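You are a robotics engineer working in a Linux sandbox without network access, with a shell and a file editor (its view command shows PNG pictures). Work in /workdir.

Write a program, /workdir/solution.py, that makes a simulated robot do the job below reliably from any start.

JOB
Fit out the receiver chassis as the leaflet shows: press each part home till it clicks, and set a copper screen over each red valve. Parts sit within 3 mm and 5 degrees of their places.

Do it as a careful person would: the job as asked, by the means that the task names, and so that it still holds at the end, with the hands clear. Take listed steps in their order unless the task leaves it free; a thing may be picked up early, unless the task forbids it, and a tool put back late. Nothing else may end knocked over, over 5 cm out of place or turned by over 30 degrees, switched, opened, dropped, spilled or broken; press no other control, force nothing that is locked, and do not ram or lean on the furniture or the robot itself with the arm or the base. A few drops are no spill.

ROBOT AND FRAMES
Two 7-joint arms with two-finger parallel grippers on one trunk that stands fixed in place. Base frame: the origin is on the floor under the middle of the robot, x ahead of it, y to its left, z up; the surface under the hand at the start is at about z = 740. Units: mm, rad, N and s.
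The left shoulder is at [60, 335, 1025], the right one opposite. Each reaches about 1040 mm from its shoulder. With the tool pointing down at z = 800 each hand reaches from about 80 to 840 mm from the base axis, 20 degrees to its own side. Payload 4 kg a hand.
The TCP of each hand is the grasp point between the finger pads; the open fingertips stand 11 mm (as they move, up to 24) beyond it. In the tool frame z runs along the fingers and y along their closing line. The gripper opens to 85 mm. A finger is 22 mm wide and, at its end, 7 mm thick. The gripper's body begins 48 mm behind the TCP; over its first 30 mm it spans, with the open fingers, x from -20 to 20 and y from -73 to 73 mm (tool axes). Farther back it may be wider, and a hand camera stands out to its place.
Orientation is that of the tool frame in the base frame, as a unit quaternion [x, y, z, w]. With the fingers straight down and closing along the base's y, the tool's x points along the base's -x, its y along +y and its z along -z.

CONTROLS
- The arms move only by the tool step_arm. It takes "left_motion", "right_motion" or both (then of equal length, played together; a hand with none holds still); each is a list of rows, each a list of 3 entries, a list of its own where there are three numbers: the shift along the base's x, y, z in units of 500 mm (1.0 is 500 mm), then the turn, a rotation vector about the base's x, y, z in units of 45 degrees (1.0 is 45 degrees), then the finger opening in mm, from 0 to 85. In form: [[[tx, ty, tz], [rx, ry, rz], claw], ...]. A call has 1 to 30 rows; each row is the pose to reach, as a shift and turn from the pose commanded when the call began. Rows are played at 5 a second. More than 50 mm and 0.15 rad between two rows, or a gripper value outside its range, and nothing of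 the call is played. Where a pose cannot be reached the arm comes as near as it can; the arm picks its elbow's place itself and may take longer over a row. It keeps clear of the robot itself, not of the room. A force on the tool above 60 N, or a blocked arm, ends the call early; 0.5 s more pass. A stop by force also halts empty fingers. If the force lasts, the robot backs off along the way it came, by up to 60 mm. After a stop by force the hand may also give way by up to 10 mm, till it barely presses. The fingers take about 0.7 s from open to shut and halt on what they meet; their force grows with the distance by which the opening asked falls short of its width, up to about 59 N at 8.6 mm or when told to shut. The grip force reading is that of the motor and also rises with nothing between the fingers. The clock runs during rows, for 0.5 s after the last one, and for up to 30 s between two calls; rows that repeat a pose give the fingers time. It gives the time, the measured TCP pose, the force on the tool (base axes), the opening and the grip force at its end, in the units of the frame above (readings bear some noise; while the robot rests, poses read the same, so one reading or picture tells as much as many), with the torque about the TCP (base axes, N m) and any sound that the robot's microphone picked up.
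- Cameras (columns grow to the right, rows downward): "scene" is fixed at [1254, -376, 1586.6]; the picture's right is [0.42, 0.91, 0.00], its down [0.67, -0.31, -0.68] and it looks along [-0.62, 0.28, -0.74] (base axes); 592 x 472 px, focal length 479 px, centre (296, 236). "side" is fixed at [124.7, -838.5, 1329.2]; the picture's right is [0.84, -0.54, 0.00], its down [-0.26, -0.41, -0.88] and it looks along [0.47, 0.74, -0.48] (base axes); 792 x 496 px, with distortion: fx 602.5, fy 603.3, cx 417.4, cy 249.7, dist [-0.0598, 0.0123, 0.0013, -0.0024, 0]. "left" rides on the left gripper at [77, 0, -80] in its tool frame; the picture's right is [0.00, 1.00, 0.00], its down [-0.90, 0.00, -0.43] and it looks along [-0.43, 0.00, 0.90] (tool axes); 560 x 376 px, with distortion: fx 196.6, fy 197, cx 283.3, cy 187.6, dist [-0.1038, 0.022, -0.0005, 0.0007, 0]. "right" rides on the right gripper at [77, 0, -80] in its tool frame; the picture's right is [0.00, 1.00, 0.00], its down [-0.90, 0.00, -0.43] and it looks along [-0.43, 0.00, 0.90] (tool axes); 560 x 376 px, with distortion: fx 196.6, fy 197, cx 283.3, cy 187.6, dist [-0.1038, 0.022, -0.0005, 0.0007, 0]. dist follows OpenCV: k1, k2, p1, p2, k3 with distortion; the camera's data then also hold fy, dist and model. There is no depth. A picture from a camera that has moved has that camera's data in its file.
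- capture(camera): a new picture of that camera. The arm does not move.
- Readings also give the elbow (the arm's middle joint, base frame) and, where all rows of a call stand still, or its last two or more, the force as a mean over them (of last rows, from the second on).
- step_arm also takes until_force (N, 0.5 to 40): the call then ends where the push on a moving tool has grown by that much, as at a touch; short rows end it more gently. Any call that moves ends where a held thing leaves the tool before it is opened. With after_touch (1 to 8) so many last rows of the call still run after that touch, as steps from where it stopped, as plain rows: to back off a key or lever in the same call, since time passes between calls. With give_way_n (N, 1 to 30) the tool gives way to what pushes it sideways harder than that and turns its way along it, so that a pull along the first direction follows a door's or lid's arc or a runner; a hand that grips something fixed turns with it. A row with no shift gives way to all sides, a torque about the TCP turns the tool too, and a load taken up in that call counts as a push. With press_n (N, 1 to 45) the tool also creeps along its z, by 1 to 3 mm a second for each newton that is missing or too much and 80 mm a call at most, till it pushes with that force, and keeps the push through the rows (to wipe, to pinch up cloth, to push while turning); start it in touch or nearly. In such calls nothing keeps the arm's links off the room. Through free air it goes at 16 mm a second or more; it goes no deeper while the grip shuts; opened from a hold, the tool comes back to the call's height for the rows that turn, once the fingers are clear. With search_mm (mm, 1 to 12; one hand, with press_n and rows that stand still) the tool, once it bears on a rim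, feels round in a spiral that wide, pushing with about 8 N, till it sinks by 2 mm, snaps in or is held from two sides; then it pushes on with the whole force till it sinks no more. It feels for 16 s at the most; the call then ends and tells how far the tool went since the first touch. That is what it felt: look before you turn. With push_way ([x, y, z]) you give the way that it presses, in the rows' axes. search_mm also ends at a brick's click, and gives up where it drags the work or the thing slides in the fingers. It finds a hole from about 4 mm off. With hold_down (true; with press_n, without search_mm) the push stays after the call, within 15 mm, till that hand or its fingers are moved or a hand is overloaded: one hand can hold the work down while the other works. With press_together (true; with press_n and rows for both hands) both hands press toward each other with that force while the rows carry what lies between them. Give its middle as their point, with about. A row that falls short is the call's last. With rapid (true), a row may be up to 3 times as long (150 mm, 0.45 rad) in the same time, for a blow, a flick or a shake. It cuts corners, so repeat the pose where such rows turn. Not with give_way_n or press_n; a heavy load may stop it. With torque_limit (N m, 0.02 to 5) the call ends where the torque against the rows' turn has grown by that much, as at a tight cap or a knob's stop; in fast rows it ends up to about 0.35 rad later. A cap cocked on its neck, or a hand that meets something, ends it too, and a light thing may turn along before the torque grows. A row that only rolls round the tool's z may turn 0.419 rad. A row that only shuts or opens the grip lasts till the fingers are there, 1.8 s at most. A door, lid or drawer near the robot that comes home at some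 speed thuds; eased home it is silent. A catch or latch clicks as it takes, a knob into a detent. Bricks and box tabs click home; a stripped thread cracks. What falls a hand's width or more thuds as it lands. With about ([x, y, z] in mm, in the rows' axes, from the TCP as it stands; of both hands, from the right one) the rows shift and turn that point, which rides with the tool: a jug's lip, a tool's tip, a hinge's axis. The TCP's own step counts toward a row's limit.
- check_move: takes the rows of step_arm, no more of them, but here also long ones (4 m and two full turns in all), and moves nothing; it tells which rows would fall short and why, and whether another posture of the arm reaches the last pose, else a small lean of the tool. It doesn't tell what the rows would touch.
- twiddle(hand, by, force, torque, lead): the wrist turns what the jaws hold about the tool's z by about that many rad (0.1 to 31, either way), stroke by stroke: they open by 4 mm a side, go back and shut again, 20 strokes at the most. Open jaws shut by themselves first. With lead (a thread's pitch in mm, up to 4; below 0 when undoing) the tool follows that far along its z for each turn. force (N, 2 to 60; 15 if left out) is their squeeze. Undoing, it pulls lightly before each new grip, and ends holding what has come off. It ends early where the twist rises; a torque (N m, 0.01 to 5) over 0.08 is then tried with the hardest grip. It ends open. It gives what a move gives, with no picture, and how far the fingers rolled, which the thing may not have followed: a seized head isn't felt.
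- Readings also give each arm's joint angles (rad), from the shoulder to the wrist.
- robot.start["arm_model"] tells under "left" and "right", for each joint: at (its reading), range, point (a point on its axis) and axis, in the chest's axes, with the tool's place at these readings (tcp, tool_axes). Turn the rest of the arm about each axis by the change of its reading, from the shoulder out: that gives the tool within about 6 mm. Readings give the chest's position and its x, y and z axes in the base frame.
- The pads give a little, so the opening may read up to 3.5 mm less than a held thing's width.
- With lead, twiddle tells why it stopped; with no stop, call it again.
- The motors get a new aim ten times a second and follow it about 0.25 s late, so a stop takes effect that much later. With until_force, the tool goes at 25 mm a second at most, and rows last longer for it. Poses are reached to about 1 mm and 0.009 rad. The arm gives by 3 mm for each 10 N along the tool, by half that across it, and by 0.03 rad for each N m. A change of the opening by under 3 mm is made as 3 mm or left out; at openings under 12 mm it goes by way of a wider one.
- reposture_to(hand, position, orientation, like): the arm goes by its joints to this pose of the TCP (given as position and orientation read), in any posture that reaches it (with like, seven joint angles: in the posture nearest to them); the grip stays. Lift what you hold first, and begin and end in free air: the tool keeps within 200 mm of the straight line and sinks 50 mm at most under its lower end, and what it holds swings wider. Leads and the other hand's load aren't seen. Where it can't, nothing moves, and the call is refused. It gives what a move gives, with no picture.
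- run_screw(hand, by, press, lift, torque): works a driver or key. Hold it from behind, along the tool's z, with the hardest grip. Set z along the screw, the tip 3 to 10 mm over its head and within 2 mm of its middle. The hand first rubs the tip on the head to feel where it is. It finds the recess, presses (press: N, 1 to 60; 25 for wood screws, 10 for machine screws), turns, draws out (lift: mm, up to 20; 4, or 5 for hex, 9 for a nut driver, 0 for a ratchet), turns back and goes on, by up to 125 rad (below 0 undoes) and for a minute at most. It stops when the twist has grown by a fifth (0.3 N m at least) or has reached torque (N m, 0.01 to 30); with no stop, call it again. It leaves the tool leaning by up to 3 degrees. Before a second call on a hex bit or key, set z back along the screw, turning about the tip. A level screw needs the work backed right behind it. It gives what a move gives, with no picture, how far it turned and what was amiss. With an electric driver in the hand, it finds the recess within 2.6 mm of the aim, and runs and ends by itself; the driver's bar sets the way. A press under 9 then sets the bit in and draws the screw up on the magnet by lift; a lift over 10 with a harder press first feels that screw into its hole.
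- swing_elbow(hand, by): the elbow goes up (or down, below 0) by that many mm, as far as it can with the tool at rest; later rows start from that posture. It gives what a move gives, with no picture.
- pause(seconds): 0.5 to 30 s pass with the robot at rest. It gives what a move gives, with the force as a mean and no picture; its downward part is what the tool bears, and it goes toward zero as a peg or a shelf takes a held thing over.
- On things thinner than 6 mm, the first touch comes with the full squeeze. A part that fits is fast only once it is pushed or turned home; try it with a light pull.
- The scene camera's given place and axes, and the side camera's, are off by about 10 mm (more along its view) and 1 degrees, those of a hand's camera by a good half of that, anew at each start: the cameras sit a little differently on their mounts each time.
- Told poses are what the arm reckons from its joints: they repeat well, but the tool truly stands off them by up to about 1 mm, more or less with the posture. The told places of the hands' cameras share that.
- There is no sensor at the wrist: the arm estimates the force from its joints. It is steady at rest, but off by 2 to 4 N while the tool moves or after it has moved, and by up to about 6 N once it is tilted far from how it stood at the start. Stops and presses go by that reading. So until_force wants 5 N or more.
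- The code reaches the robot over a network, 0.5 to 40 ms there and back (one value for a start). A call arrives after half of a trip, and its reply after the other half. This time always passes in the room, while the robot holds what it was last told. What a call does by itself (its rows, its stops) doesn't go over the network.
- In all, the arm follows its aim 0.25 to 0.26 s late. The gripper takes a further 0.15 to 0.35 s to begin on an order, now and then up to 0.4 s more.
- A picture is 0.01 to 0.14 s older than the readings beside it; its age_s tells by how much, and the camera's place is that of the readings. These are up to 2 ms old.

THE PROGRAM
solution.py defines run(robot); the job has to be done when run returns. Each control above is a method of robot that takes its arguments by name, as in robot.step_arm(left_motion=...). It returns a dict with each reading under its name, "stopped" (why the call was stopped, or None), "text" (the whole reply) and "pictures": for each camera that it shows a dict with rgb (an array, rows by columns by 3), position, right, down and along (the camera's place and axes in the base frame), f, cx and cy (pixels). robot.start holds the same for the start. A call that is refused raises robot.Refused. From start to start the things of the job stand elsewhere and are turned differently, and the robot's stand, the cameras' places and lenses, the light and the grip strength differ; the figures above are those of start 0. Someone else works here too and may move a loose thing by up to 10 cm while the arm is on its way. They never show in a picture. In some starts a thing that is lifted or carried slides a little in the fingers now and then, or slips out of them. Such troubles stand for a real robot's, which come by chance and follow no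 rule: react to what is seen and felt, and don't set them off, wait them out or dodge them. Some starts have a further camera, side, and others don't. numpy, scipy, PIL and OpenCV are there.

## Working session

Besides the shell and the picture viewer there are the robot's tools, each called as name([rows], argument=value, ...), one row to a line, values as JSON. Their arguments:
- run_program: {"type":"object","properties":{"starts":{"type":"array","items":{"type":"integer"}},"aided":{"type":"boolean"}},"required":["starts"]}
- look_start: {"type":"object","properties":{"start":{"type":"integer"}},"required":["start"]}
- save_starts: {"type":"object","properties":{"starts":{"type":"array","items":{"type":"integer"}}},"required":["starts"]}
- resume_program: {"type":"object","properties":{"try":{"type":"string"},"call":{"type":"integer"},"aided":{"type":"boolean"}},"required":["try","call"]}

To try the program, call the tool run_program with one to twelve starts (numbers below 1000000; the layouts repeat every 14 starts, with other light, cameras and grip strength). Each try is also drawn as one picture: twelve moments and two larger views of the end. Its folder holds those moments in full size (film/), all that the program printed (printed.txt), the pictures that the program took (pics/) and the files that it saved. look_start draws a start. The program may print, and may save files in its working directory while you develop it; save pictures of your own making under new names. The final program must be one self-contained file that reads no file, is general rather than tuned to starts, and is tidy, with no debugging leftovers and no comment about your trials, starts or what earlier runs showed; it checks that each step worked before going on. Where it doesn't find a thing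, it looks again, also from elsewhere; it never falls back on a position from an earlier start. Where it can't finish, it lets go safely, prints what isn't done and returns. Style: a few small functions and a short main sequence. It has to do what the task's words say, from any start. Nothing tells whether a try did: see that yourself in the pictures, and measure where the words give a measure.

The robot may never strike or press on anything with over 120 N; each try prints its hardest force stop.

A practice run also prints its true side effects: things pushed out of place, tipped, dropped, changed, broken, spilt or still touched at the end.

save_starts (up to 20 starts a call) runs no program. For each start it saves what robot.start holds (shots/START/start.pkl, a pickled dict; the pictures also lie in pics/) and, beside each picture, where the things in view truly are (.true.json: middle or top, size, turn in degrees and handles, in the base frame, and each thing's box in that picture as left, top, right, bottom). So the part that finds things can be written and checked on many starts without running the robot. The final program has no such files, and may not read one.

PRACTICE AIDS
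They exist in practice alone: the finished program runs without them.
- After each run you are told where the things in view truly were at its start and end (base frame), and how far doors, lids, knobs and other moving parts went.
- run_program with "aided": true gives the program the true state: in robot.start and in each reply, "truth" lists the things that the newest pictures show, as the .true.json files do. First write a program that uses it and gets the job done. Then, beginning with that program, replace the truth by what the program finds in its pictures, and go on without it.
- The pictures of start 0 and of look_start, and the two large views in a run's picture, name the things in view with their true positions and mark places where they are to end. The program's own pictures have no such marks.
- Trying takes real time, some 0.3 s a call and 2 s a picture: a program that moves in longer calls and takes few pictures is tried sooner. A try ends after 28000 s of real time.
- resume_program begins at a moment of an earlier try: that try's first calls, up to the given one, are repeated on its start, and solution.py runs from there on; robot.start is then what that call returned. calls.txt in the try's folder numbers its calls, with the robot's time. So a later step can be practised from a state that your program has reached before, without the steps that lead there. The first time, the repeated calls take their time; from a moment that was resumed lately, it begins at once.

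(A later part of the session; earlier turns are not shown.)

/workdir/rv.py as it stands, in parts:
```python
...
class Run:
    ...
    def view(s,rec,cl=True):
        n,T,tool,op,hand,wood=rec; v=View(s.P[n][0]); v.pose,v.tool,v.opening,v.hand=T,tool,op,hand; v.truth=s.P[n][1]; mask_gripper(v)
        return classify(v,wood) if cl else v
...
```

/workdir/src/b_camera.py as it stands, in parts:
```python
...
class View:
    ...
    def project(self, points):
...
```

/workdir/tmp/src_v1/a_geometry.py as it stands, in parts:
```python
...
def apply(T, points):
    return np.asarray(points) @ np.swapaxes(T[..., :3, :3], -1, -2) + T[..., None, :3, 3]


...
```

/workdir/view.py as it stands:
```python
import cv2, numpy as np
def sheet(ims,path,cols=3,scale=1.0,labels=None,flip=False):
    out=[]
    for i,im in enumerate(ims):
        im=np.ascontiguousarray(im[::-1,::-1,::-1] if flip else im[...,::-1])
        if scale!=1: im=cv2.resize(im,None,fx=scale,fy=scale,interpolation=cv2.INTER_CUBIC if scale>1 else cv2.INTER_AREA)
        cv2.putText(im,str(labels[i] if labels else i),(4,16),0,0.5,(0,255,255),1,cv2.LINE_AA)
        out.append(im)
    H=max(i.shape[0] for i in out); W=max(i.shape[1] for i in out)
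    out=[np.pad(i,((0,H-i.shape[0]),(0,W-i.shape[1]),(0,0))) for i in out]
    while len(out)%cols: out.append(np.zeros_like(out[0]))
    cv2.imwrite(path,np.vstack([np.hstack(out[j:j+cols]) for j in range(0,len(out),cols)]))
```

run_program(starts=[112,113,114,115], aided=true)

```text
start 112: the program ran to its end; ended at 449 s after 225 calls; force stops 0; side effects: none; picture: runs/011_start112/film.png
truly, at the start (base frame, mm): copper screen middle [576.0, 466.0, 777.0], turned 17.0 degrees; copper screen middle [790.0, -95.0, 777.0], turned -154.0 degrees; green coil middle [731.0, 169.0, 763.0], turned -134.0 degrees; blue coil middle [570.0, 367.0, 763.0], turned 173.0 degrees; red valve middle [682.0, 275.0, 763.0], turned -1.0 degrees; red valve middle [627.0, 200.0, 790.0], turned -90.0 degrees; gold valve middle [534.0, -353.0, 763.0], turned -11.0 degrees; clear valve middle [661.0, 476.0, 755.0], turned 126.0 degrees; clear valve middle [585.0, -462.0, 763.0], turned 108.0 degrees; square filter can middle [627.0, 275.0, 782.0], turned -90.0 degrees; square filter can middle [627.0, -375.0, 782.0], turned -90.0 degrees; smoothing capacitor middle [869.0, -417.0, 755.0], turned 11.0 degrees; smoothing capacitor middle [477.0, -201.0, 755.0], turned 108.0 degrees; large knob middle [797.0, 44.0, 751.0], turned 148.0 degrees; small knob middle [766.0, 373.0, 759.0], turned -175.0 degrees; small knob middle [735.0, -527.0, 751.0], turned -36.0 degrees
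truly, at the end (base frame, mm): copper screen middle [576.0, 466.0, 777.0], turned 17.0 degrees; copper screen middle [790.0, -95.0, 777.0], turned -154.0 degrees; green coil middle [729.0, 166.0, 763.0], turned -124.0 degrees; blue coil middle [567.0, 367.0, 763.0], turned 175.0 degrees; red valve middle [684.0, 273.0, 763.0], turned -38.0 degrees; red valve middle [627.0, 200.0, 790.0], turned -90.0 degrees; gold valve middle [534.0, -355.0, 764.0], turned -100.0 degrees; clear valve middle [661.0, 476.0, 755.0], turned 126.0 degrees; clear valve middle [586.0, -460.0, 764.0], turned 75.0 degrees; square filter can middle [627.0, 275.0, 782.0], turned -90.0 degrees; square filter can middle [627.0, -375.0, 782.0], turned -90.0 degrees; smoothing capacitor middle [869.0, -417.0, 755.0], turned 11.0 degrees; smoothing capacitor middle [477.0, -201.0, 755.0], turned 108.0 degrees; large knob middle [575.0, 28.0, 798.0], turned 73.0 degrees; small knob middle [575.0, -40.0, 798.0], turned 153.0 degrees; small knob middle [735.0, -527.0, 751.0], turned -36.0 degrees
fitted [0, 1, 4, 3]

start 113: the program ran to its end; ended at 894 s after 484 calls; force stops 0; side effects: none; picture: runs/011_start113/film.png
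truly, at the start (base frame, mm): copper screen middle [808.0, 65.0, 777.0], turned -130.0 degrees; copper screen middle [902.0, -310.0, 777.0], turned 73.0 degrees; green coil middle [660.0, 569.0, 755.0], turned 68.0 degrees; blue coil middle [571.0, 503.0, 763.0], turned 0.0 degrees; red valve middle [545.0, 587.0, 755.0], turned -29.0 degrees; red valve middle [627.0, 350.0, 790.0], turned -90.0 degrees; gold valve middle [814.0, -92.0, 755.0], turned -149.0 degrees; clear valve middle [666.0, 636.0, 756.0], turned -133.0 degrees; clear valve middle [509.0, -415.0, 755.0], turned 91.0 degrees; square filter can middle [627.0, 425.0, 782.0], turned -90.0 degrees; square filter can middle [614.0, -212.0, 782.0], turned -93.0 degrees; smoothing capacitor middle [740.0, -157.0, 763.0], turned 146.0 degrees; smoothing capacitor middle [631.0, -414.0, 755.0], turned -122.0 degrees; large knob middle [715.0, 339.0, 759.0], turned 5.0 degrees; small knob middle [483.0, 254.0, 751.0], turned -94.0 degrees; small knob middle [763.0, -257.0, 757.0], turned -111.0 degrees
truly, at the end (base frame, mm): copper screen middle [642.0, 190.0, 821.0], turned -99.0 degrees; copper screen middle [902.0, -310.0, 777.0], turned 73.0 degrees; green coil middle [660.0, 569.0, 755.0], turned 68.0 degrees; blue coil middle [571.0, 503.0, 763.0], turned 2.0 degrees; red valve middle [545.0, 587.0, 755.0], turned -29.0 degrees; red valve middle [642.0, 190.0, 826.0], turned -93.0 degrees; gold valve middle [814.0, -92.0, 755.0], turned -149.0 degrees; clear valve middle [666.0, 636.0, 756.0], turned -133.0 degrees; clear valve middle [509.0, -415.0, 755.0], turned 91.0 degrees; square filter can middle [612.0, 300.0, 779.0], turned 0.0 degrees; square filter can middle [642.0, 130.0, 818.0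], turned -180.0 degrees; smoothing capacitor middle [623.0, -167.0, 779.0], turned -92.0 degrees; smoothing capacitor middle [707.0, 70.0, 815.0], turned -154.0 degrees; large knob middle [715.0, 339.0, 759.0], turned 5.0 degrees; small knob middle [483.0, 254.0, 751.0], turned -94.0 degrees; small knob middle [763.0, -257.0, 757.0], turned -111.0 degrees
fitted [11, 13, 5]

start 114: the program ran to its end; ended at 169 s after 94 calls; force stops 0; side effects: none; picture: runs/011_start114/film.png
truly, at the start (base frame, mm): copper screen middle [714.0, 230.0, 785.0], turned -70.0 degrees; copper screen middle [445.0, -478.0, 777.0], turned 173.0 degrees; green coil middle [563.0, 271.0, 763.0], turned 15.0 degrees; blue coil middle [488.0, 56.0, 755.0], turned -7.0 degrees; red valve middle [446.0, 193.0, 757.0], turned -100.0 degrees; red valve middle [637.0, 208.0, 790.0], turned -87.0 degrees; gold valve middle [811.0, -158.0, 755.0], turned 78.0 degrees; clear valve middle [838.0, 305.0, 756.0], turned 65.0 degrees; clear valve middle [467.0, -255.0, 760.0], turned 174.0 degrees; square filter can middle [633.0, 283.0, 782.0], turned -87.0 degrees; square filter can middle [639.0, -367.0, 782.0], turned -93.0 degrees; smoothing capacitor middle [881.0, -415.0, 755.0], turned -22.0 degrees; smoothing capacitor middle [692.0, -383.0, 763.0], turned 159.0 degrees; large knob middle [597.0, 396.0, 758.0], turned 164.0 degrees; small knob middle [489.0, 270.0, 759.0], turned 98.0 degrees; small knob middle [761.0, -285.0, 759.0], turned 173.0 degrees
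truly, at the end (base frame, mm): copper screen middle [714.0, 230.0, 785.0], turned -70.0 degrees; copper screen middle [445.0, -478.0, 777.0], turned 173.0 degrees; green coil middle [563.0, 271.0, 763.0], turned 15.0 degrees; blue coil middle [488.0, 56.0, 755.0], turned -7.0 degrees; red valve middle [446.0, 193.0, 757.0], turned -100.0 degrees; red valve middle [637.0, 208.0, 790.0], turned -87.0 degrees; gold valve middle [811.0, -158.0, 755.0], turned 78.0 degrees; clear valve middle [838.0, 305.0, 756.0], turned 65.0 degrees; clear valve middle [467.0, -255.0, 760.0], turned 174.0 degrees; square filter can middle [633.0, 283.0, 782.0], turned -87.0 degrees; square filter can middle [639.0, -367.0, 782.0], turned -93.0 degrees; smoothing capacitor middle [881.0, -415.0, 755.0], turned -22.0 degrees; smoothing capacitor middle [692.0, -383.0, 763.0], turned 159.0 degrees; large knob middle [597.0, 396.0, 758.0], turned 164.0 degrees; small knob middle [489.0, 270.0, 759.0], turned 98.0 degrees; small knob middle [761.0, -285.0, 759.0], turned 173.0 degrees
crashed

start 115: the program ran to its end; ended at 906 s after 433 calls; force stops 0; side effects: none; picture: runs/011_start115/film.png
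truly, at the start (base frame, mm): copper screen middle [909.0, 316.0, 777.0], turned -153.0 degrees; copper screen middle [642.0, -244.0, 785.0], turned 169.0 degrees; green coil middle [773.0, 500.0, 755.0], turned -5.0 degrees; blue coil middle [536.0, 509.0, 755.0], turned -57.0 degrees; red valve middle [561.0, 368.0, 763.0], turned 153.0 degrees; red valve middle [671.0, 249.0, 790.0], turned -89.0 degrees; gold valve middle [876.0, -300.0, 756.0], turned -14.0 degrees; clear valve middle [716.0, 390.0, 763.0], turned -111.0 degrees; clear valve middle [593.0, -508.0, 755.0], turned 1.0 degrees; square filter can middle [670.0, 324.0, 782.0], turned -89.0 degrees; square filter can middle [677.0, -325.0, 782.0], turned -90.0 degrees; smoothing capacitor middle [534.0, -327.0, 763.0], turned 93.0 degrees; smoothing capacitor middle [653.0, -444.0, 761.0], turned -81.0 degrees; large knob middle [511.0, 50.0, 751.0], turned -71.0 degrees; small knob middle [755.0, 257.0, 759.0], turned -65.0 degrees; small knob middle [952.0, -285.0, 751.0], turned -38.0 degrees
truly, at the end (base frame, mm): copper screen middle [909.0, 316.0, 777.0], turned -153.0 degrees; copper screen middle [642.0, -244.0, 785.0], turned 169.0 degrees; green coil middle [693.0, 156.0, 818.0], turned 105.0 degrees; blue coil middle [536.0, 509.0, 755.0], turned -57.0 degrees; red valve middle [560.0, 365.0, 764.0], turned -119.0 degrees; red valve middle [671.0, 249.0, 790.0], turned -89.0 degrees; gold valve middle [567.0, -600.0, 779.0], turned -116.0 degrees; clear valve middle [714.0, 391.0, 764.0], turned 158.0 degrees; clear valve middle [593.0, -508.0, 755.0], turned 1.0 degrees; square filter can middle [700.0, -84.0, 819.0], turned 2.0 degrees; square filter can middle [677.0, -325.0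, 782.0], turned -90.0 degrees; smoothing capacitor middle [534.0, -327.0, 763.0], turned 93.0 degrees; smoothing capacitor middle [609.0, -453.0, 760.0], turned 145.0 degrees; large knob middle [511.0, 50.0, 751.0], turned -71.0 degrees; small knob middle [632.0, -42.0, 798.0], turned -108.0 degrees; small knob middle [611.0, -301.0, 759.0], turned 8.0 degrees
fitted [10, 8, 2]
```

```bash
cd /workdir; cut -c1-200 runs/011_start112/log.txt; tail -22 runs/011_start114/log.txt | cut -c1-200
```

```text
13#4 chassis [641. -50. 784.] 23.34
84#42 explored [641.8 -50.4 784. ] -0.01 [1, -1] True missing [] [7.8 7.6 7.7 8.4 7.8 6.7 7.4 9.  8.5 6.6 6.2 7.6 5.6 8.8 7.4 9.  6.7 7.1]
84#42 large knob left fit [796.8  44.1 751.1] axis [-0.  0. 10.] angle 15.00 [-0.8  0.  29.3] 3.10
125#50   close [-0.8  0.1 -0.1] 0.00 q 0.84 0.87 | true [ 1.  -0.2  0. ] tilt 0
131#53   width 42.0 [ 0.   0.1 -0.1] [-1.3 -1.6  1.9]
140#59   held [ 0.6 -0.1  1.1] tilt [ 0.6 -0.7] q 0.51 0.61 | true [ 1.5 -0.2  0.2] tilt 0
144#61   down  [ 0.7  0.2 12.3] [-1.4  0.8  0.9]
145#62     bear 10  [0.4 1.7 7.9] [0.7 1.4 1.2]
146#63     bear 12  [0.4 1.8 2.9] [ 2.7 -1.6  2.4]
148#64     bear 18  [0.5 2.1 1. ] [ 1.7  1.  10.5]
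149#65     bear 24  [0.5 2.1 0.8] [ 0.4  1.4 18.2]
150#66     bear 30  [0.4 2.1 0.7] [-0.3  1.2 22.5]
151#67     bear 36  [0.5 1.9 0.3] [-0.8  1.6 28. ]
152#68     bear 42 CLICK [ 0.4  2.  -0.4] [-0.3  2.2 30.8]
154#69     bear 0 CLICK [ 0.7  1.8 -0.6] [0.2 1.4 1.6]
155#70     bear 0 CLICK [ 0.7  1.8 -0.5] [-0.1  1.4  1.7]
160#74   seat [-0.  0.  0.] tilt [-0.4  4.7] q 0.78 | true [0.2 0.4 0. ] tilt 0
160#74 small knob left fit [766.  372.8 759.1] axis [-0.  0. 10.] angle -15.00 [-1.2  0.  30.7] 1.65
169#80   close [ 1.8  2.5 -0.1] 0.00 q 0.87 0.77 | true [-1.8 -2.3 -0. ] tilt 0
175#83   width 27.3 [ 0.2  0.2 -0.1] [-0.3 -1.9  2.1]
182#89   held [-0.6  0.1  0.4] tilt [0.2 0.8] q 0.84 0.90 | true [-3.3 -0.4  0.4] tilt 0
186#91   down  [-0.  -0.1 13.9] [-0.6 -1.3  2.2]
188#92     bear 10  [-0.1 -0.1 13.9] [-0.8 -0.5  8.2]
188#93     bear 12  [-0.2 -0.2 13.8] [ 0.4 -0.9  8.9]
190#94     bear 0  [-0.3  0.2 13.9] [ 0.1 -0.6  1.8]
194#95   search  [2.7 0.6 1.5] [-1.7 -1.7  2. ] stopped in row 5 (left hand): it sank and bears again, or is held from two sides; the commanded pose is now the measured one
196#96     bear 18  [3.  0.4 1. ] [-1.  -0.2 13.1]
197#97     bear 24  [2.6 0.4 0.5] [-0.6  0.1 18. ]
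198#98     bear 30 CLICK [ 2.6  0.5 -0.2] [-0.7 -0.2 22. ]
200#99     bear 0 CLICK [ 2.9  0.3 -0.2] [-0.9 -0.7  3.1]
201#100     bear 0 CLICK [ 2.9  0.3 -0.2] [-0.7 -0.9  3.2]
206#104   seat [0.  0.  0.1] tilt [9.1 4.1] q 0.67 | true [0.2 0.4 0. ] tilt 0
206#104 fuse right detour [ 805.2 -319.   748.9] axis [-3.2  9.5  0. ] angle 90.00 [-22.1   0.   23.5] 5.36
236#114   close [0.7 0.3 0.1] 0.78 q 0.62 0.56 
241#117   width 17.5 [-0.2  0.1 -0.6] [-1.4  1.7  1. ]
254#124   laid [-0.3  0.4 -0.4] [-0.5  1.3  2. ]
255#125     bear 0  [-0.1  0.5 -0.5] [-0.3  1.8  1.3]
267#135   near: fuse [486.9 -35.1 749. ] [-7.5  6.6 -0. ] 0.77 
267#135   looked 3 missing []
267#135 fuse right fit [486.9 -35.1 749. ] axis [-7.5  6.6 -0. ] angle -30.00 [-14.8   0.   39.8] 3.57
286#143   close [0.1 0.3 0. ] 0.95 q 0.78 0.80 
292#146   width 17.5 [ 0.2 -0.1 -0. ] [-1.8  3.7  0.9]
304#153   held [ 1.9  0.1 -0.8] tilt [-2.1 -0.2] q 0.50 0.54 
308#155   down  [-0.4 -0.1 12. ] [-1.1  0.4  0.8]
309#156     bear 10  [-1.1 -0.1  9.5] [-0.8  1.1  6.6]
310#157     bear 12  [-1.2 -0.2  6.2] [1.5 2.3 5.7]
312#158     bear 18  [-1.2 -0.3  4.2] [-0.5  1.5 13.4]
313#159     bear 24 CLICK [-1.1 -0.3 -0.1] [ 0.3  0.4 15. ]
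314#160     bear 0 CLICK [-0.8 -0.1 -0.1] [-0.7  1.   2.1]
315#161     bear 0 CLICK [-0.8 -0.1  0. ] [-0.6  1.   2.1]
320#165   seat [-0. -0. -0.] tilt [-3.6  0.5] q 0.64 
320#165 lamp right detour [ 625.8 -310.1  756. ] axis [  0.8 -10.   -0. ] angle -90.00 [-22.1   0.   19. ] 6.89
342#170   close [0.2 0.  0. ] 1.77 q 0.74 0.74 
348#173   width 16.1 [-0.1 -0.1 -0.2] [-0.9  1.2  1.8]
363#180   laid [ 0.2  0.3 -0.1] [-1.2  1.2  1.1]
364#181     bear 0 CLICK [ 0.4  0.2 -0.1] [-1.1  1.2  1. ]
376#191   near: lamp [ 578.3 -540.7  748. ] [-9.2  3.9  0. ] 0.80 
376#191   near: square can [ 626.5 -373.   781.3] [-0.  0. 10.] 0.60 | true [ 0.5 -2.   0.7] tilt 0
376#191   looked 3 missing []
376#191 lamp right fit [ 578.3 -540.7  748. ] axis [-9.2  3.9  0. ] angle -60.00 [-21.3   0.   28.8] 5.39
399#196   close [ 0.1 -0.3 -0. ] 0.15 q 0.81 0.73 
405#199   width 15.7 [-0.2  0.2 -0.5] [-1.5  2.5  1.6]
420#206   held [ 1.2  0.  -0.7] tilt [-0.4  0. ] q 0.45 0.59 
424#208   down  [0.4 0.3 3. ] [-0.3  3.4  2.9]
425#209     bear 10  [0.2 0.2 2.8] [1.4 4.2 9.7]
426#210     bear 12  [0.2 0.3 2.7] [ 0.9  4.  11.7]
427#211     bear 18  [-0.   0.3  2.5] [ 1.3  4.6 15.9]
428#212     bear 24  [-0.   0.6  2.2] [ 1.8  4.9 20.4]
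430#213     bear 30  [-0.2  0.7  1.9] [ 1.9  4.9 26.7]
431#214     bear 36  [-0.8  0.8  1.1] [ 1.6  4.8 30.8]
432#215     bear 42 CLICK [-1.   1.1 -0.1] [ 3.7  4.2 34.6]
434#216     bear 0 CLICK [-0.5  0.8  0.6] [2.1 4.1 4.3]
435#217     bear 0 CLICK [-0.5  0.9  0.7] [0.4 3.3 2.7]
440#221   seat [0.  0.  0.1] tilt [5.1 3.1] q 0.37 
449#225 done
13#4 chassis [593.2 -84.  784. ] 8.35
169#94 Traceback (most recent call last):
  File "solution.py", line 8, in run
    try: k_act.run(x_dev.Rec(robot),[[0,1,3,4],[5,7,11,13],[3,4,9,16],[2,8,10,15]][k%4])
         ~~~~~~~~~^^^^^^^^^^^^^^^^^^^^^^^^^^^^^^^^^^^^^^^^^^^^^^^^^^^^^^^^^^^^^^^^^^^^^^
  File "/workdir/src/k_act.py", line 204, in run
    scene = explore(robot, arms)
  File "/workdir/src/j_look.py", line 66, in explore
    raise Mishap('the cameras could not be calibrated on the chassis')
j_look.Mishap: the cameras could not be calibrated on the chassis
```

```bash
cd /workdir; cat > lg.py <<'E'
import sys,re,glob
# compact log: bear lines folded
for d in sorted(glob.glob('runs/'+sys.argv[1])):
    t0,t1=(map(float,sys.argv[2:4]) if len(sys.argv)>3 else (0,1e9))
    print('==',d); acc=[]
    for l in open(d+'/log.txt'):
        l=l.rstrip(); m=re.match(r'(\d+)#',l)
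        if m and not t0<=int(m[1])<=t1: continue
        m=re.match(r'\d+#\d+\s+bear (\d+) (CLICK)? \[(.*?)\] \[(.*?)\]',l)
        if m:
            p=m[3].split(); f=m[4].split(); acc.append((m[1],m[2],p,f)); continue
        if acc:
            ps=[a for a in acc if a[0]!='0']
            if ps: print('     ',' '.join(f"{float(a[3][2]):.0f}N:{a[2][2]}{'!' if a[1] else ''}" for a in ps),'xy',*acc[-1][2][:2])
            acc=[]
        l=re.sub(r'\s+',' ',l).replace('[ ','[').replace(' ]',']').replace('; the commanded pose is now the measured one','').replace('stopped in row 5','')
        print(l[:int(sys.argv[4]) if len(sys.argv)>4 else 190])
E
python lg.py '011_start11[35]'
```

```text
== runs/011_start113
12#4 chassis [644. 100. 784.] 23.49
84#43 explored [642.4 100. 784.] 0.06 [1, -1] True missing [] [8.6 8.3 8.1 7.6 8.4 7.5 8.1 9.4 9.4 7.1 6.3 6.9 7.3 8.4 8. 8.1 7.5 6.3]
84#43 capacitor right fit [631.7 -414.7 755.] axis [-5.4 -8.4 -0.] angle -30.00 [-12. 0. 40.7] 1.10
122#48 close [-0.5 -0. -0.] 0.71 q 0.78 0.79 | true [-0.2 0.8 0.] tilt 90
128#51 width 30.1 [-0.4 0.1 -0.4] [-1.5 -0.1 -1.7]
140#58 held [1.1 -0. -3.9] tilt [-0.8 0.] q 0.35 0.54 | true [1.1 1.2 -6.2] tilt 1
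144#60 down [-0.3 0.3 14.4] [-2.4 0.8 -0.4]
      -3N:9.2 1N:6.9 xy -1.8 -0.8
165#64 search [-2.9 -2.9 6.2] [-0.7 7.7 7.5] None
171#68 MISHAP the part did not go in
178#71 laid [0.4 -0.1 5.5] [-0.2 1.1 -0.3]
191#82 near: square can [613.7 -209.7 781.3] [-0. 0. 10.] 0.63 | true [0.3 -2.3 0.7] tilt 0
191#82 looked 3 missing ['capacitor']
191#82 capacitor right fit [740.6 -157.4 762.8] axis [-5.5 -8.4 0.] angle 45.00 [-14.4 0. 51.9] 2.01
207#90 close [1.6 1.1 0.2] 1.00 q 0.52 0.44 | true [-2.1 -0.7 -0.] tilt 90
212#93 width 29.7 [-0.1 -0. -0.7] [-1.2 0.8 -0.9]
229#100 held [-1.1 -0.1 -3.] tilt [2.3 0.1] q 0.25 0.33 | true [-0.5 0.6 2.6] tilt 1
233#102 down [0.1 0.2 -0.8] [-0.6 0. 0.8]
      4N:-0.9 5N:-1. 7N:-1.1 11N:-1.3 14N:-1.4 17N:-1.7 19N:-2. 22N:-2.2 xy -0.5 -0.4
261#119 top [0.7 -0.4 1.8] [0.2 0.5 -0.7]
      6N:1.7 9N:1.6 12N:1.4 16N:1.1 20N:1.1 22N:1.2 25N:1.1 xy -10.1 -4.9
276#130 MISHAP the part did not click
284#138 looked 3 missing ['capacitor', 'capacitor']
302#152 everywhere; missing ['square can']
302#152 capacitor right fit [706.5 69.3 823.7] axis [0. 0. 10.] angle 15.00 [-1.2 0. 63.1] 0.17
326#157 close [3.5 1. -0.] 0.00 q 0.50 0.28 | true [-3. -0.3 -7.7] tilt 0
332#160 width 30.1 [0. 0.3 -0.3] [-1.5 0.5 -0.8]
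336#164 held [-2.3 -0. -5.6] tilt [2. 0.] q 0.29 0.44 | true [-2.9 1. -7.5] tilt 0
341#166 down [0.3 0.2 9.1] [0.5 0.7 1.3]
      5N:9. 6N:8.9 xy 0.1 -0.1
361#170 search [-2. 0.6 8.6] [0.7 -3.4 7.4] None
366#174 MISHAP the part did not go in
375#178 laid [-0. 0.2 7.8] [-1. 0.3 0.8]
386#188 near: square can [614.2 -213. 781.4] [0. -0. 10.] 0.56 | true [-0.2 1. 0.6] tilt 0
386#188 looked 3 missing ['capacitor']
386#188 capacitor right fit [609.8 -455.7 770.8] axis [-0. 0. 10.] angle 15.00 [-6.2 0. 43.1] 0.30
403#193 close [-0.2 -0.3 -0.] 0.01 q 0.39 0.41 | true [0.4 -0.1 0.3] tilt 0
409#196 width 30.1 [0.3 0.1 -0.3] [-0.4 1. -0.6]
415#200 held [0.1 -0. -0.1] tilt [0.7 0.1] q 0.44 0.49 | true [0. 0.3 0.6] tilt 0
421#202 down [0.2 -0.1 1.] [-2.3 0.8 2.7]
      3N:1. 4N:1. 7N:0.9 10N:0.8 14N:0.8 17N:0.6 18N:-0.5! xy 0.1 -0.6
437#215 seat [0. 0. 0.] tilt [0.3 -0.2] q 0.58 | true [-0.5 -0.1 0.2] tilt 0
437#215 square can right fit [614.2 -213. 781.4] axis [0. -0. 10.] angle 15.00 [-6.1 0. 62.9] 0.07
448#221 close [-0.4 -0.5 -0.1] 0.00 q 0.75 0.75 | true [0.2 1.5 0.7] tilt 0
454#224 width 31.8 [-0.2 0.4 -0.1] [-0.3 0.9 -0.3]
465#230 held [1.6 -0. 4.6] tilt [0.5 -0.2] q 0.70 0.79 | true [0.2 0.4 0.1] tilt 0
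470#232 down [-0.7 -0.1 5.2] [-1.3 1.1 -1.4]
      1N:1.6 5N:1.5 8N:1.5 12N:1.5 14N:1.4 18N:1. 21N:0.8 24N:0.7 xy -1.4 -1.2
494#249 top [-0.1 0.3 2.8] [0.6 0.9 0.4]
      6N:2.6 9N:2.5 14N:2.9 17N:2.1 21N:2.2 23N:2.5 27N:2.4 xy -7.6 -0.8
509#260 MISHAP the part did not click
517#268 near: capacitor [624.7 -168.3 778.8] [-0. 0. 10.] 0.70 | true [-1.7 1.3 0.2] tilt 0
517#268 looked 3 missing ['square can']
517#268 square can left fit [627.1 424.5 781.5] axis [0. -0. 10.] angle 0.00 [-2.5 0. 38.7] 0.35
544#278 close [-0.8 -0.1 -0.2] 0.00 q 0.65 0.58 | true [0.7 0.6 0.7] tilt 0
550#281 width 31.8 [-0. 0.5 0.2] [-2.1 1.1 0.]
557#286 held [3. 0. 4.9] tilt [2. 0.4] q 0.43 0.56 | true [0.7 -0.2 -0.1] tilt 1
558#287 down [2.9 1.5 68.7] [-0.3 1.3 0.6]
560#289 MISHAP the part did not go in
571#293 laid [0. -0.3 0.3] [-1.1 1.2 2.4]
581#303 near: square can [562.2 400.5 781.3] [0. 0. 10.] 0.71 | true [-0.2 -0.5 0.7] tilt 0
581#303 looked 3 missing ['square can']
581#303 square can left fit [562.2 400.5 781.3] axis [0. 0. 10.] angle 0.00 [-2.5 0. 48.7] 0.01
592#308 close [-1.1 -0.4 -0.1] 0.01 q 0.79 0.77 | true [0.9 -0.1 0.7] tilt 0
598#311 width 31.8 [0. -0.2 0.2] [-2.1 2.6 1.9]
606#316 held [3.1 0. 5.5] tilt [1.9 0.3] q 0.50 0.76 | true [1.6 -0.5 0.3] tilt 0
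607#317 down [0.6 -1. 68.4] [-2. 2.2 2.2]
609#319 MISHAP the part did not go in
621#324 laid [0.3 -0.1 -0.1] [0.5 0.5 1.1]
634#334 near: square can [518.1 686. 773.3] [0. 0. 10.] 0.86 | true [-0.1 -1. 0.7] tilt 0
634#334 looked 3 missing ['square can']
634#334 square can left fit [518.1 686. 773.3] axis [0. 0. 10.] angle 0.00 [2.5 0. 53.7] 0.07
642#339 close [-1. -0.9 -0.] 0.01 q 0.82 0.80 | true [0.8 -0.1 0.7] tilt 0
648#342 width 31.8 [0.1 -0.6 -0.2] [-2.2 1.5 -0.3]
656#348 held [3. 0. 6.3] tilt [2.5 0.3] q 0.53 0.77 | true [1.2 -0.1 1.2] tilt 0
657#349 down [1.8 -0.9 67.6] [-1.8 1.9 1.1]
660#351 MISHAP the part did not go in
670#356 laid [0.1 -0.1 -0.8] [-2.2 0.8 0.9]
682#366 near: square can [547.8 686.5 773.3] [0. 0. 10.] 0.84 | true [0.2 -1.5 0.7] tilt 0
682#366 looked 3 missing ['square can']
682#366 square can left fit [547.8 686.5 773.3] axis [0. 0. 10.] angle 0.00 [-0. 0. 58.7] 0.05
690#371 close [-1. -1.2 -0.] 0.01 q 0.79 0.81 | true [1.2 -0.3 0.7] tilt 0
696#374 width 31.8 [0.2 -0.2 0.1] [-1.1 0.5 0.2]
705#380 held [3.1 -0. 6.5] tilt [2.1 0.3] q 0.55 0.78 | true [0.9 -0.3 0.9] tilt 0
706#381 down [1.5 0.3 67.8] [-1.5 2.5 1.3]
708#383 MISHAP the part did not go in
721#388 laid [0.3 0.1 -0.5] [-0.9 0.6 1.8]
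734#398 near: square can [517.8 686.2 773.3] [0. 0. 10.] 0.85 | true [0.2 -1.2 0.7] tilt 0
734#398 looked 3 missing ['square can']
734#398 square can left fit [517.8 686.2 773.3] axis [0. 0. 10.] angle 0.00 [-2.5 0. 43.7] 0.04
744#403 close [-0.9 -1. -0.] 0.01 q 0.73 0.71 | true [1.1 -0.2 0.7] tilt 0
749#406 width 31.8 [-0.1 0. 0.] [-1. 1.7 4.1]
756#410 STOP reposture_to stopped (left hand): the held thing left the tool [-0.944, 0.815, -0.567, 1.271, 0.485, 1.117, -0.326] [-0.058, 0.84, -0.595, 1.079, 0.49, 1.271, -0.574] [0.08, 0.8
756#410 MISHAP the hand did not get there
765#418 near: square can [612.7 286.8 773.3] [0. 0. 10.] 0.80 | true [0.3 13.2 5.7] tilt 25
765#418 looked 3 missing ['square can']
765#418 square can left fit [612.7 286.8 773.3] axis [0. 0. 10.] angle 15.00 [1.4 0. 62.9] 0.10
781#423 close [1.4 -2.4 -0.] 0.00 q 0.59 0.44 | true [-1.1 15.5 5.7] tilt 25
786#425 blocked [0.8 -0.9 5.5] [-0.6 0.3 3.4]
787#426 MISHAP the fingers met something
794#434 near: square can [613.1 287. 781.2] [-0. -0. 10.] 0.56 | true [-0.1 13. -2.2] tilt 25
794#434 looked 3 missing ['square can']
794#434 red valve left fit [627.1 351.3 790.] axis [-0. 0. 10.] angle 0.00 [-2.5 0. 64.8] 0.00
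815#439 close [-0.3 -0.7 -0.] 0.00 q 0.84 0.81 | true [0.2 -0.5 -0.] tilt 0
821#442 width 30.4 [0.1 0.5 -0.3] [-0.4 0.9 0.7]
826#446 held [1.1 0. 1.7] tilt [0.2 0.1] q 0.71 0.77 | true [0.6 0.5 0.4] tilt 1
831#448 down [-0.2 0.8 8.2] [-3.6 2.3 2.2]
      5N:6.4 8N:6. 10N:4.4 10N:-0.3! xy -0.6 0.7
843#458 seat [-0. 0. -0.] tilt [-0.5 0.9] q 0.83 | true [-0.4 0. 0.] tilt 0
843#458 copper screen left fit [808.4 64.5 776.9] axis [-0. -0. 10.] angle -30.00 [-6.3 0. 64.5] 0.27
855#464 close [-0.5 0.2 0.] 0.01 q 0.87 0.85 | true [0.1 0.3 0.] tilt 0
862#467 width 42.3 [0.2 -0.2 -0.1] [-0.5 1.7 0.2]
869#472 held [0.2 -0.2 -0.5] tilt [1.7 0.1] q 0.86 0.87 | true [0.3 -0. 0.5] tilt 0
877#474 down [-0. 0. 0.1] [-2.1 1.3 1.1]
      6N:0.1 7N:0.1 xy -0.1 0.
887#482 seat [0. 0. 0.] tilt [0.5 0.6] q 0.40 | true [-0.4 0. 0.] tilt 0
894#484 done
== runs/011_start115
12#4 chassis [691.2 7.4 784.] 36.89
84#42 explored [691.9 -0.4 784.] -0.02 [1, -1] True missing [] [8.6 8.1 8.6 8.5 8. 7.8 7.9 8.7 9.9 6.5 6.5 7.5 7.4 9.1 8.7 8. 7.8 8.7]
84#42 small knob left fit [754.8 257.4 759.] axis [0. -0. 10.] angle 0.00 [-2.5 0. 29.1] 1.72
129#50 close [-0.3 -0. -0.] 0.00 q 0.94 0.95 | true [0.5 -0.4 -0.] tilt 0
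136#53 width 27.9 [0.3 0.4 0.1] [0.6 -0.1 1.6]
142#59 held [-0.7 -0. -0.7] tilt [-0. 0.1] q 0.82 0.84 | true [0.4 0.7 -0.5] tilt 0
147#61 down [-0.1 0.7 11.2] [0.4 -0.3 1.4]
      1N:7.4 2N:2.6 9N:1.3 15N:1.2 18N:1.1 22N:1.1 25N:0.9 27N:0.3! xy -0.2 0.2
164#75 seat [-0. 0. 0.1] tilt [-0.9 1.2] q 0.85 | true [0.1 0.5 0.] tilt 0
164#75 square can left fit [670.5 323.5 781.5] axis [-0. -0. 10.] angle 15.00 [-3.6 0. 37.9] 0.27
174#80 close [-0.4 1.2 -0.2] 0.00 q 0.77 0.79 | true [-0.1 -0.7 0.7] tilt 0
180#83 width 31.9 [0.2 0.3 -0.4] [0.4 0.4 1.]
192#88 held [3.5 0. 5.8] tilt [1.1 -0.2] q 0.54 0.68 | true [2.7 0. 1.6] tilt 0
197#90 down [-0.7 -0.5 6.9] [-0.3 -0.4 1.]
      4N:5.9 7N:5.6 xy -1.4 -0.8
212#94 search [-4.3 0.1 1.1] [0.3 -0.2 2.]  (left hand): it sank and bears again, or is held from two sides
      11N:0.8 14N:0.7 17N:0.6 20N:0.4 23N:0.3 26N:-0.4! xy 0.5 2.6
229#105 HEARD pop
229#106 seat [-0. 0. 0.] tilt [0. 1.1] q 0.24 | true [8.1 6.4 1.8] tilt 0
229#106 green coil left fit [772.9 500. 755.] axis [-10. 0.9 0.] angle -30.00 [-12. 0. 42.2] 1.62
245#114 close [-0. -0.3 -0.] 0.08 q 0.83 0.87 | true [0.1 0.3 0.1] tilt 90
251#117 width 29.9 [0.3 -0.4 0.2] [0.6 0. -0.8]
261#122 held [1.6 0.1 0.6] tilt [-0.7 -0.1] q 0.44 0.46 | true [0.3 -0.1 -0.5] tilt 0
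266#124 down [-0.1 0.3 10.2] [2.2 1. 0.1]
      8N:10.3 9N:10.3 xy 0.2 -0.8
279#128 search [0.4 6.9 1.3] [1.1 0.4 1.2]  (left hand): it sank and bears again, or is held from two sides
      12N:1. 16N:0.1! xy 0.7 7.4
289#136 seat [0. 0. -0.] tilt [1.9 4.3] q 0.52 | true [1. 6.4 0.] tilt 0
289#136 small knob right detour [952.5 -284.9 751.] axis [-0. 0. 10.] angle 45.00 [-9.5 0. 29.5] 3.64
306#144 close [-0.1 0.1 -0.] 0.00 q 0.93 0.89 | true [-0.4 -0.3 0.] tilt 0
312#147 width 27.5 [0.6 0.1 0.2] [-2.7 1.7 1.7]
328#155 laid [0. -0.1 0.7] [-1.5 1.2 3.6]
342#167 near: small knob [611.1 -300.8 759.] [-0. 0. 10.] 0.90 | true [-0.1 -0.2 0.] tilt 0
342#167 near: capacitor [608.5 -448.8 763.] [2.4 -9.7 -0.] 0.67 | true [0.5 -4.2 -3.] tilt 100
342#167 looked 3 missing []
342#167 gold valve right fit [875.5 -300.9 755.4] axis [-2.3 -9.7 -0.] angle 60.00 [-18.1 0. 57.9] 5.55
355#173 close [-1.1 0.5 0.] 0.06 q 0.75 0.70 | true [1.6 0.4 0.6] tilt 90
362#176 width 29.9 [0.4 -0. -0.] [-1.2 -0.3 2.9]
373#181 held [-0.6 -0.1 3.1] tilt [-1.3 -0.1] q 0.53 0.63 | true [0.4 -1. -1.4] tilt 1
378#183 down [0.8 0.2 11.3] [-3.5 1.9 4.2]
      9N:11.4 10N:11.4 xy -0.9 -0.4
398#187 search [-6.5 1.5 11.4] [-2.7 -0.5 8.9] None
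403#191 MISHAP the part did not go in
413#195 laid [0.5 -0.2 1.2] [-1.9 1.5 1.9]
425#206 near: gold valve [567.1 -601.6 779.] [-0. -0. 10.] 0.58 | true [-0.1 -0.4 -0.] tilt 0
425#206 near: fuse [515. -488.5 755.8] [-0. 0. 10.] 0.63
425#206 looked 3 missing []
425#206 gold valve right fit [567.1 -601.6 779.] axis [-0. -0. 10.] angle 0.00 [-2.5 0. 54.8] 0.02
442#211 close [0.2 -1. -0.] 0.00 q 0.61 0.58 | true [-0.3 0.6 0.] tilt 0
448#214 width 30.4 [0.2 0.1 -0.7] [-0.4 1. 2.7]
454#218 held [1.1 -0.2 2.6] tilt [1.5 0.1] q 0.61 0.64 | true [0.9 -0.4 0.9] tilt 0
459#220 down [0.7 0. 9.5] [-1. 1.2 2.2]
      8N:9.5 8N:9.5 xy -1.3 -0.1
480#224 search [-6.3 1.6 9.5] [-0.9 -1.3 9.2] None
485#228 MISHAP the part did not go in
494#232 laid [0.5 0.3 -0.3] [-0.2 0.1 1.9]
507#242 near: gold valve [550.8 -600.1 779.] [0. -0. 10.] 0.61 | true [0.2 0.1 -0.] tilt 0
507#242 near: fuse [515.7 -490.6 749.] [-1.9 9.8 0.] 0.70
507#242 looked 3 missing []
507#242 gold valve right fit [550.8 -600.1 779.] axis [0. -0. 10.] angle -15.00 [-6.2 0. 54.] 0.13
521#247 close [-1.4 1. 0.] 0.01 q 0.74 0.63 | true [1.5 -0.9 -0.] tilt 0
528#250 width 30.4 [-0.3 -0.4 0.7] [0.2 -0.7 3.6]
534#255 held [0.7 0.3 -0.4] tilt [-0.7 -0.] q 0.55 0.65 | true [-0.9 -0.2 -0.6] tilt 1
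540#257 down [0.6 0.1 10.7] [-0.2 0.3 1.9]
      8N:10.7 8N:10.7 xy -1.7 -0.1
560#261 search [-6.7 2.1 10.5] [-0.7 -0.8 9.4] None
565#265 MISHAP the part did not go in
574#269 laid [0.4 0.1 0.7] [-1.3 0.6 2.3]
587#281 near: gold valve [567. -600.6 779.] [0. 0. 10.] 0.59 | true [0. -0.4 -0.] tilt 0
587#281 near: fuse [515. -487.9 755.8] [-0. -0. 10.] 0.61
587#281 looked 3 missing []
587#281 gold valve right fit [567. -600.6 779.] axis [0. 0. 10.] angle 15.00 [-1.2 0. 59.] 0.10
596#286 close [-0.4 0.6 -0.] 0.00 q 0.61 0.53 | true [0.4 -1.1 0.] tilt 0
602#289 width 30.8 [-0.6 0.2 -0.1] [-0.1 0.8 0.9]
608#293 held [-0.9 -0.1 -1.9] tilt [0.6 0.1] q 0.48 0.52 | true [-0.2 0.3 0.1] tilt 1
614#295 down [0.7 0.4 10.1] [-1.2 1. 0.5]
      7N:10. 8N:10. xy -1. 0.2
634#299 search [-6.8 1.9 9.8] [-2.4 -1.2 7.8] None
639#303 MISHAP the part did not go in
648#307 laid [-0.2 -0.4 -0.1] [-0.6 0.5 1.]
660#317 near: gold valve [551.7 -599.8 779.] [0. 0. 10.] 0.61 | true [0.3 -0.2 -0.] tilt 0
660#317 near: fuse [515.8 -490.4 749.] [-2. 9.8 0.] 0.58
660#317 looked 3 missing []
660#317 gold valve right fit [551.7 -599.8 779.] axis [0. 0. 10.] angle 15.00 [-6.2 0. 59.] 0.16
678#323 close [0.2 -0.6 -0.] 0.00 q 0.60 0.65 | true [0.1 0.4 0.] tilt 0
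684#326 width 30.8 [0.2 0.3 0.] [-2.1 0.1 2.2]
689#330 held [0.1 -0.1 2.2] tilt [0.7 0.] q 0.49 0.57 | true [0.6 -0.9 0.1] tilt 1
695#332 down [0.6 -0.3 10.1] [-1.7 -0.4 1.3]
      8N:10.1 8N:10. xy -0.4 0.4
715#336 search [-6. 2.1 9.9] [-0.6 -0.3 8.5] None
720#340 MISHAP the part did not go in
730#344 laid [0.5 -0.4 -0.1] [-1.7 1.4 1.7]
743#354 near: gold valve [566.5 -600.8 779.] [-0. -0. 10.] 0.61 | true [0.5 -0.2 -0.] tilt 0
743#354 looked 3 missing []
743#354 gold valve right fit [566.5 -600.8 779.] axis [-0. -0. 10.] angle -30.00 [-6.9 0. 46.6] 0.30
754#360 close [0. 1.7 0.1] 0.01 q 0.75 0.64 | true [0.5 -1.9 -0.1] tilt 0
760#363 width 30.4 [-0.1 0.5 -0.] [0.2 0.4 2.9]
767#368 held [-0.6 0.3 0.7] tilt [-0.1 -0.1] q 0.52 0.58 | true [-1. -0.2 0.3] tilt 0
772#370 down [0.8 0.1 9.8] [-0.5 0.8 3.]
      9N:9.9 10N:10. xy -0.8 -0.4
793#374 search [-6.2 1.3 9.9] [-0.3 -1.6 9.3] None
798#378 MISHAP the part did not go in
806#382 laid [0.3 -0.1 -0.] [-1.5 0.8 3.1]
822#395 near: gold valve [551. -601.8 779.] [0. 0. 10.] 0.59 | true [-0. 0.8 -0.] tilt 0
822#395 near: fuse [515.5 -490.5 749.] [-1.5 9.9 0.] 0.55
822#395 looked 3 missing []
822#395 gold valve right fit [551. -601.8 779.] axis [0. 0. 10.] angle 0.00 [2.5 0. 59.8] 0.34
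836#400 close [-0.6 -0.6 -0.] 0.00 q 0.66 0.65 | true [0.6 1.4 0.] tilt 0
842#403 width 30.4 [-0. 0.1 -0.] [-0.7 0. 1.2]
848#407 held [0.9 -0.2 1.9] tilt [1.2 0.1] q 0.56 0.58 | true [1.2 -0.3 0.4] tilt 1
854#409 down [1.3 0.5 10.] [-0.5 0.6 2.6]
      8N:9.9 9N:10. xy -2.5 -0.3
874#413 search [-7.6 1. 10.1] [-0.8 -0.6 9.] None
879#417 MISHAP the part did not go in
888#421 laid [-0. -0.1 -0.] [-0.2 1.7 2.]
899#431 near: gold valve [567.2 -600.2 779.] [0. -0. 10.] 0.62 | true [-0.2 0.2 -0.] tilt 0
899#431 looked 3 missing []
906#433 done
```

```bash
cd /workdir; sed -n '/^197#/,/^229#106/p' runs/011_start115/log.txt | cut -c1-120; echo; sed -n '/^233#/,/^276#/p' runs/011_start113/log.txt | cut -c1-120; sed -n '/^421#/,/^437#/p' runs/011_start113/log.txt | cut -c1-120;  grep -A3 " 212\.\| 229\.\| 228\." runs/011_start115/calls.txt | head -30; export OMP_NUM_THREADS=1; python - <<'E'
from rv import *
R=Run('011_start115'); ims=[];lab=[]
for f in R.F:
    if f['tag'] in('held','seat') and 150<f['t']<270:
        v=R.view(f['views'][-1],False); im=v.rgb.copy()
        for p in v.project(apply(R.F[0]['T'],WALL_FOOT+WALL_HEIGHT[:,None]*UP)).round().astype(int): 
            if 0<=p[0]<560 and 0<=p[1]<376: im[p[1],p[0]]=(255,0,255)
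        ims.append(im); lab.append(f"{f['t']:.0f} {f['tag']}")
sheet(ims,'tmp/a.png',2,labels=lab)
E
```

```text
197#90   down  [-0.7 -0.5  6.9] [-0.3 -0.4  1. ]
198#91     bear 10  [-1.5 -0.6  5.9] [-1.8 -2.1  4.4]
199#92     bear 12  [-1.9 -0.6  5.6] [-2.8 -1.2  6.9]
201#93     bear 0  [-1.4 -0.8  6. ] [-0.2  0.   1.7]
212#94   search  [-4.3  0.1  1.1] [ 0.3 -0.2  2. ] stopped in row 5 (left hand): it sank and bears again, or is held fro
214#95     bear 18  [-3.2  0.2  0.8] [ 1.2 -0.6 10.6]
215#96     bear 24  [-3.1  0.3  0.7] [-0.8 -0.2 13.9]
216#97     bear 30  [-3.2  0.5  0.6] [-0.5 -0.5 17.1]
217#98     bear 36  [-3.2  0.5  0.4] [-0.9  0.  20.2]
218#99     bear 42  [-3.4  0.5  0.3] [ 0.   0.5 22.8]
219#100     bear 48 CLICK [-3.1  0.1 -0.4] [ 3.9 -3.9 25.9]
222#101     bear 0 CLICK [-1.5  1.  -0.9] [ 1.9 12.   6.1]
223#102     bear 0 CLICK [ 0.5  2.6 -1. ] [ 1.8 -3.2 -5.5]
229#105 HEARD pop
229#106   seat [-0.  0.  0.] tilt [0.  1.1] q 0.24 | true [8.1 6.4 1.8] tilt 0

233#102   down  [ 0.1  0.2 -0.8] [-0.6  0.   0.8]
234#103     bear 10  [-0.4 -0.  -0.9] [-0.4  0.4  3.7]
235#104     bear 12  [-0.6 -0.1 -1. ] [-0.4  0.5  4.9]
236#105     bear 18  [-1.  -0.3 -1.1] [0.3 0.9 7.2]
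237#106     bear 24  [-1.1 -0.5 -1.3] [ 0.   0.8 11.4]
238#107     bear 30  [-1.3 -0.9 -1.4] [ 0.3  0.9 13.9]
240#108     bear 36  [-1.6 -1.  -1.7] [ 0.5  1.5 16.7]
241#109     bear 42  [-1.9 -0.9 -2. ] [ 0.6  1.8 19.4]
242#110     bear 48  [-2.1 -1.  -2.2] [ 0.3  1.6 22. ]
244#111     bear 0  [-0.7 -0.5 -0.8] [ 0.8  1.7 -0.3]
245#112     bear 0  [-0.5 -0.4 -0.8] [-0.6  1.  -1.1]
261#119   top  [ 0.7 -0.4  1.8] [ 0.2  0.5 -0.7]
262#120     bear 12  [-0.3 -0.6  1.7] [0.6 1.3 5.7]
264#121     bear 19  [-1.1 -1.1  1.6] [1.5 2.4 8.7]
265#122     bear 26  [-1.7 -1.6  1.4] [ 1.8  2.8 12.3]
266#123     bear 33  [-3.6 -2.6  1.1] [ 1.3  2.2 15.5]
267#124     bear 40  [-4.8 -3.8  1.1] [ 2.3  2.  19.8]
268#125     bear 47  [-6.2 -4.8  1.2] [ 2.6  3.4 22.2]
269#126     bear 54  [-8.2 -5.4  1.1] [ 2.6  3.7 25.4]
272#127     bear 0  [-8.8 -5.2  2.2] [1.  2.  0.5]
273#128     bear 0  [-10.1  -4.9   1.8] [ 0.2  2.  -1.3]
276#130   MISHAP the part did not click
421#202   down  [ 0.2 -0.1  1. ] [-2.3  0.8  2.7]
422#203     bear 10  [ 0.1 -0.1  1. ] [-1.   1.2  3.4]
422#204     bear 12  [ 0.1 -0.2  1. ] [-1.4  1.   4.4]
424#205     bear 18  [-0.1 -0.2  0.9] [-0.7  1.6  7.4]
425#206     bear 24  [-0.2 -0.4  0.8] [-0.5  1.9 10.2]
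426#207     bear 30  [-0.5 -0.4  0.8] [-0.9  1.2 14.3]
427#208     bear 36  [-0.9 -0.4  0.6] [-0.3  0.9 17.2]
428#209     bear 42 CLICK [-0.4 -0.8 -0.5] [ 2.8  2.6 18.4]
430#210     bear 0 CLICK [ 0.1 -0.6 -0.3] [-1.2  1.4 -1.8]
431#211     bear 0 CLICK [ 0.1 -0.6 -0.3] [-1.   1.2 -3.2]
437#215   seat [0. 0. 0.] tilt [ 0.3 -0.2] q 0.58 | true [-0.5 -0.1  0.2] tilt 0
94 212.1 s step_arm
95 213.6 s step_arm
96 214.8 s step_arm
97 215.9 s step_arm
--
105 229.2 s step_arm
106 229.2 s capture
107 231.2 s step_arm
108 233.3 s reposture_to
109 237.4 s reposture_to
```

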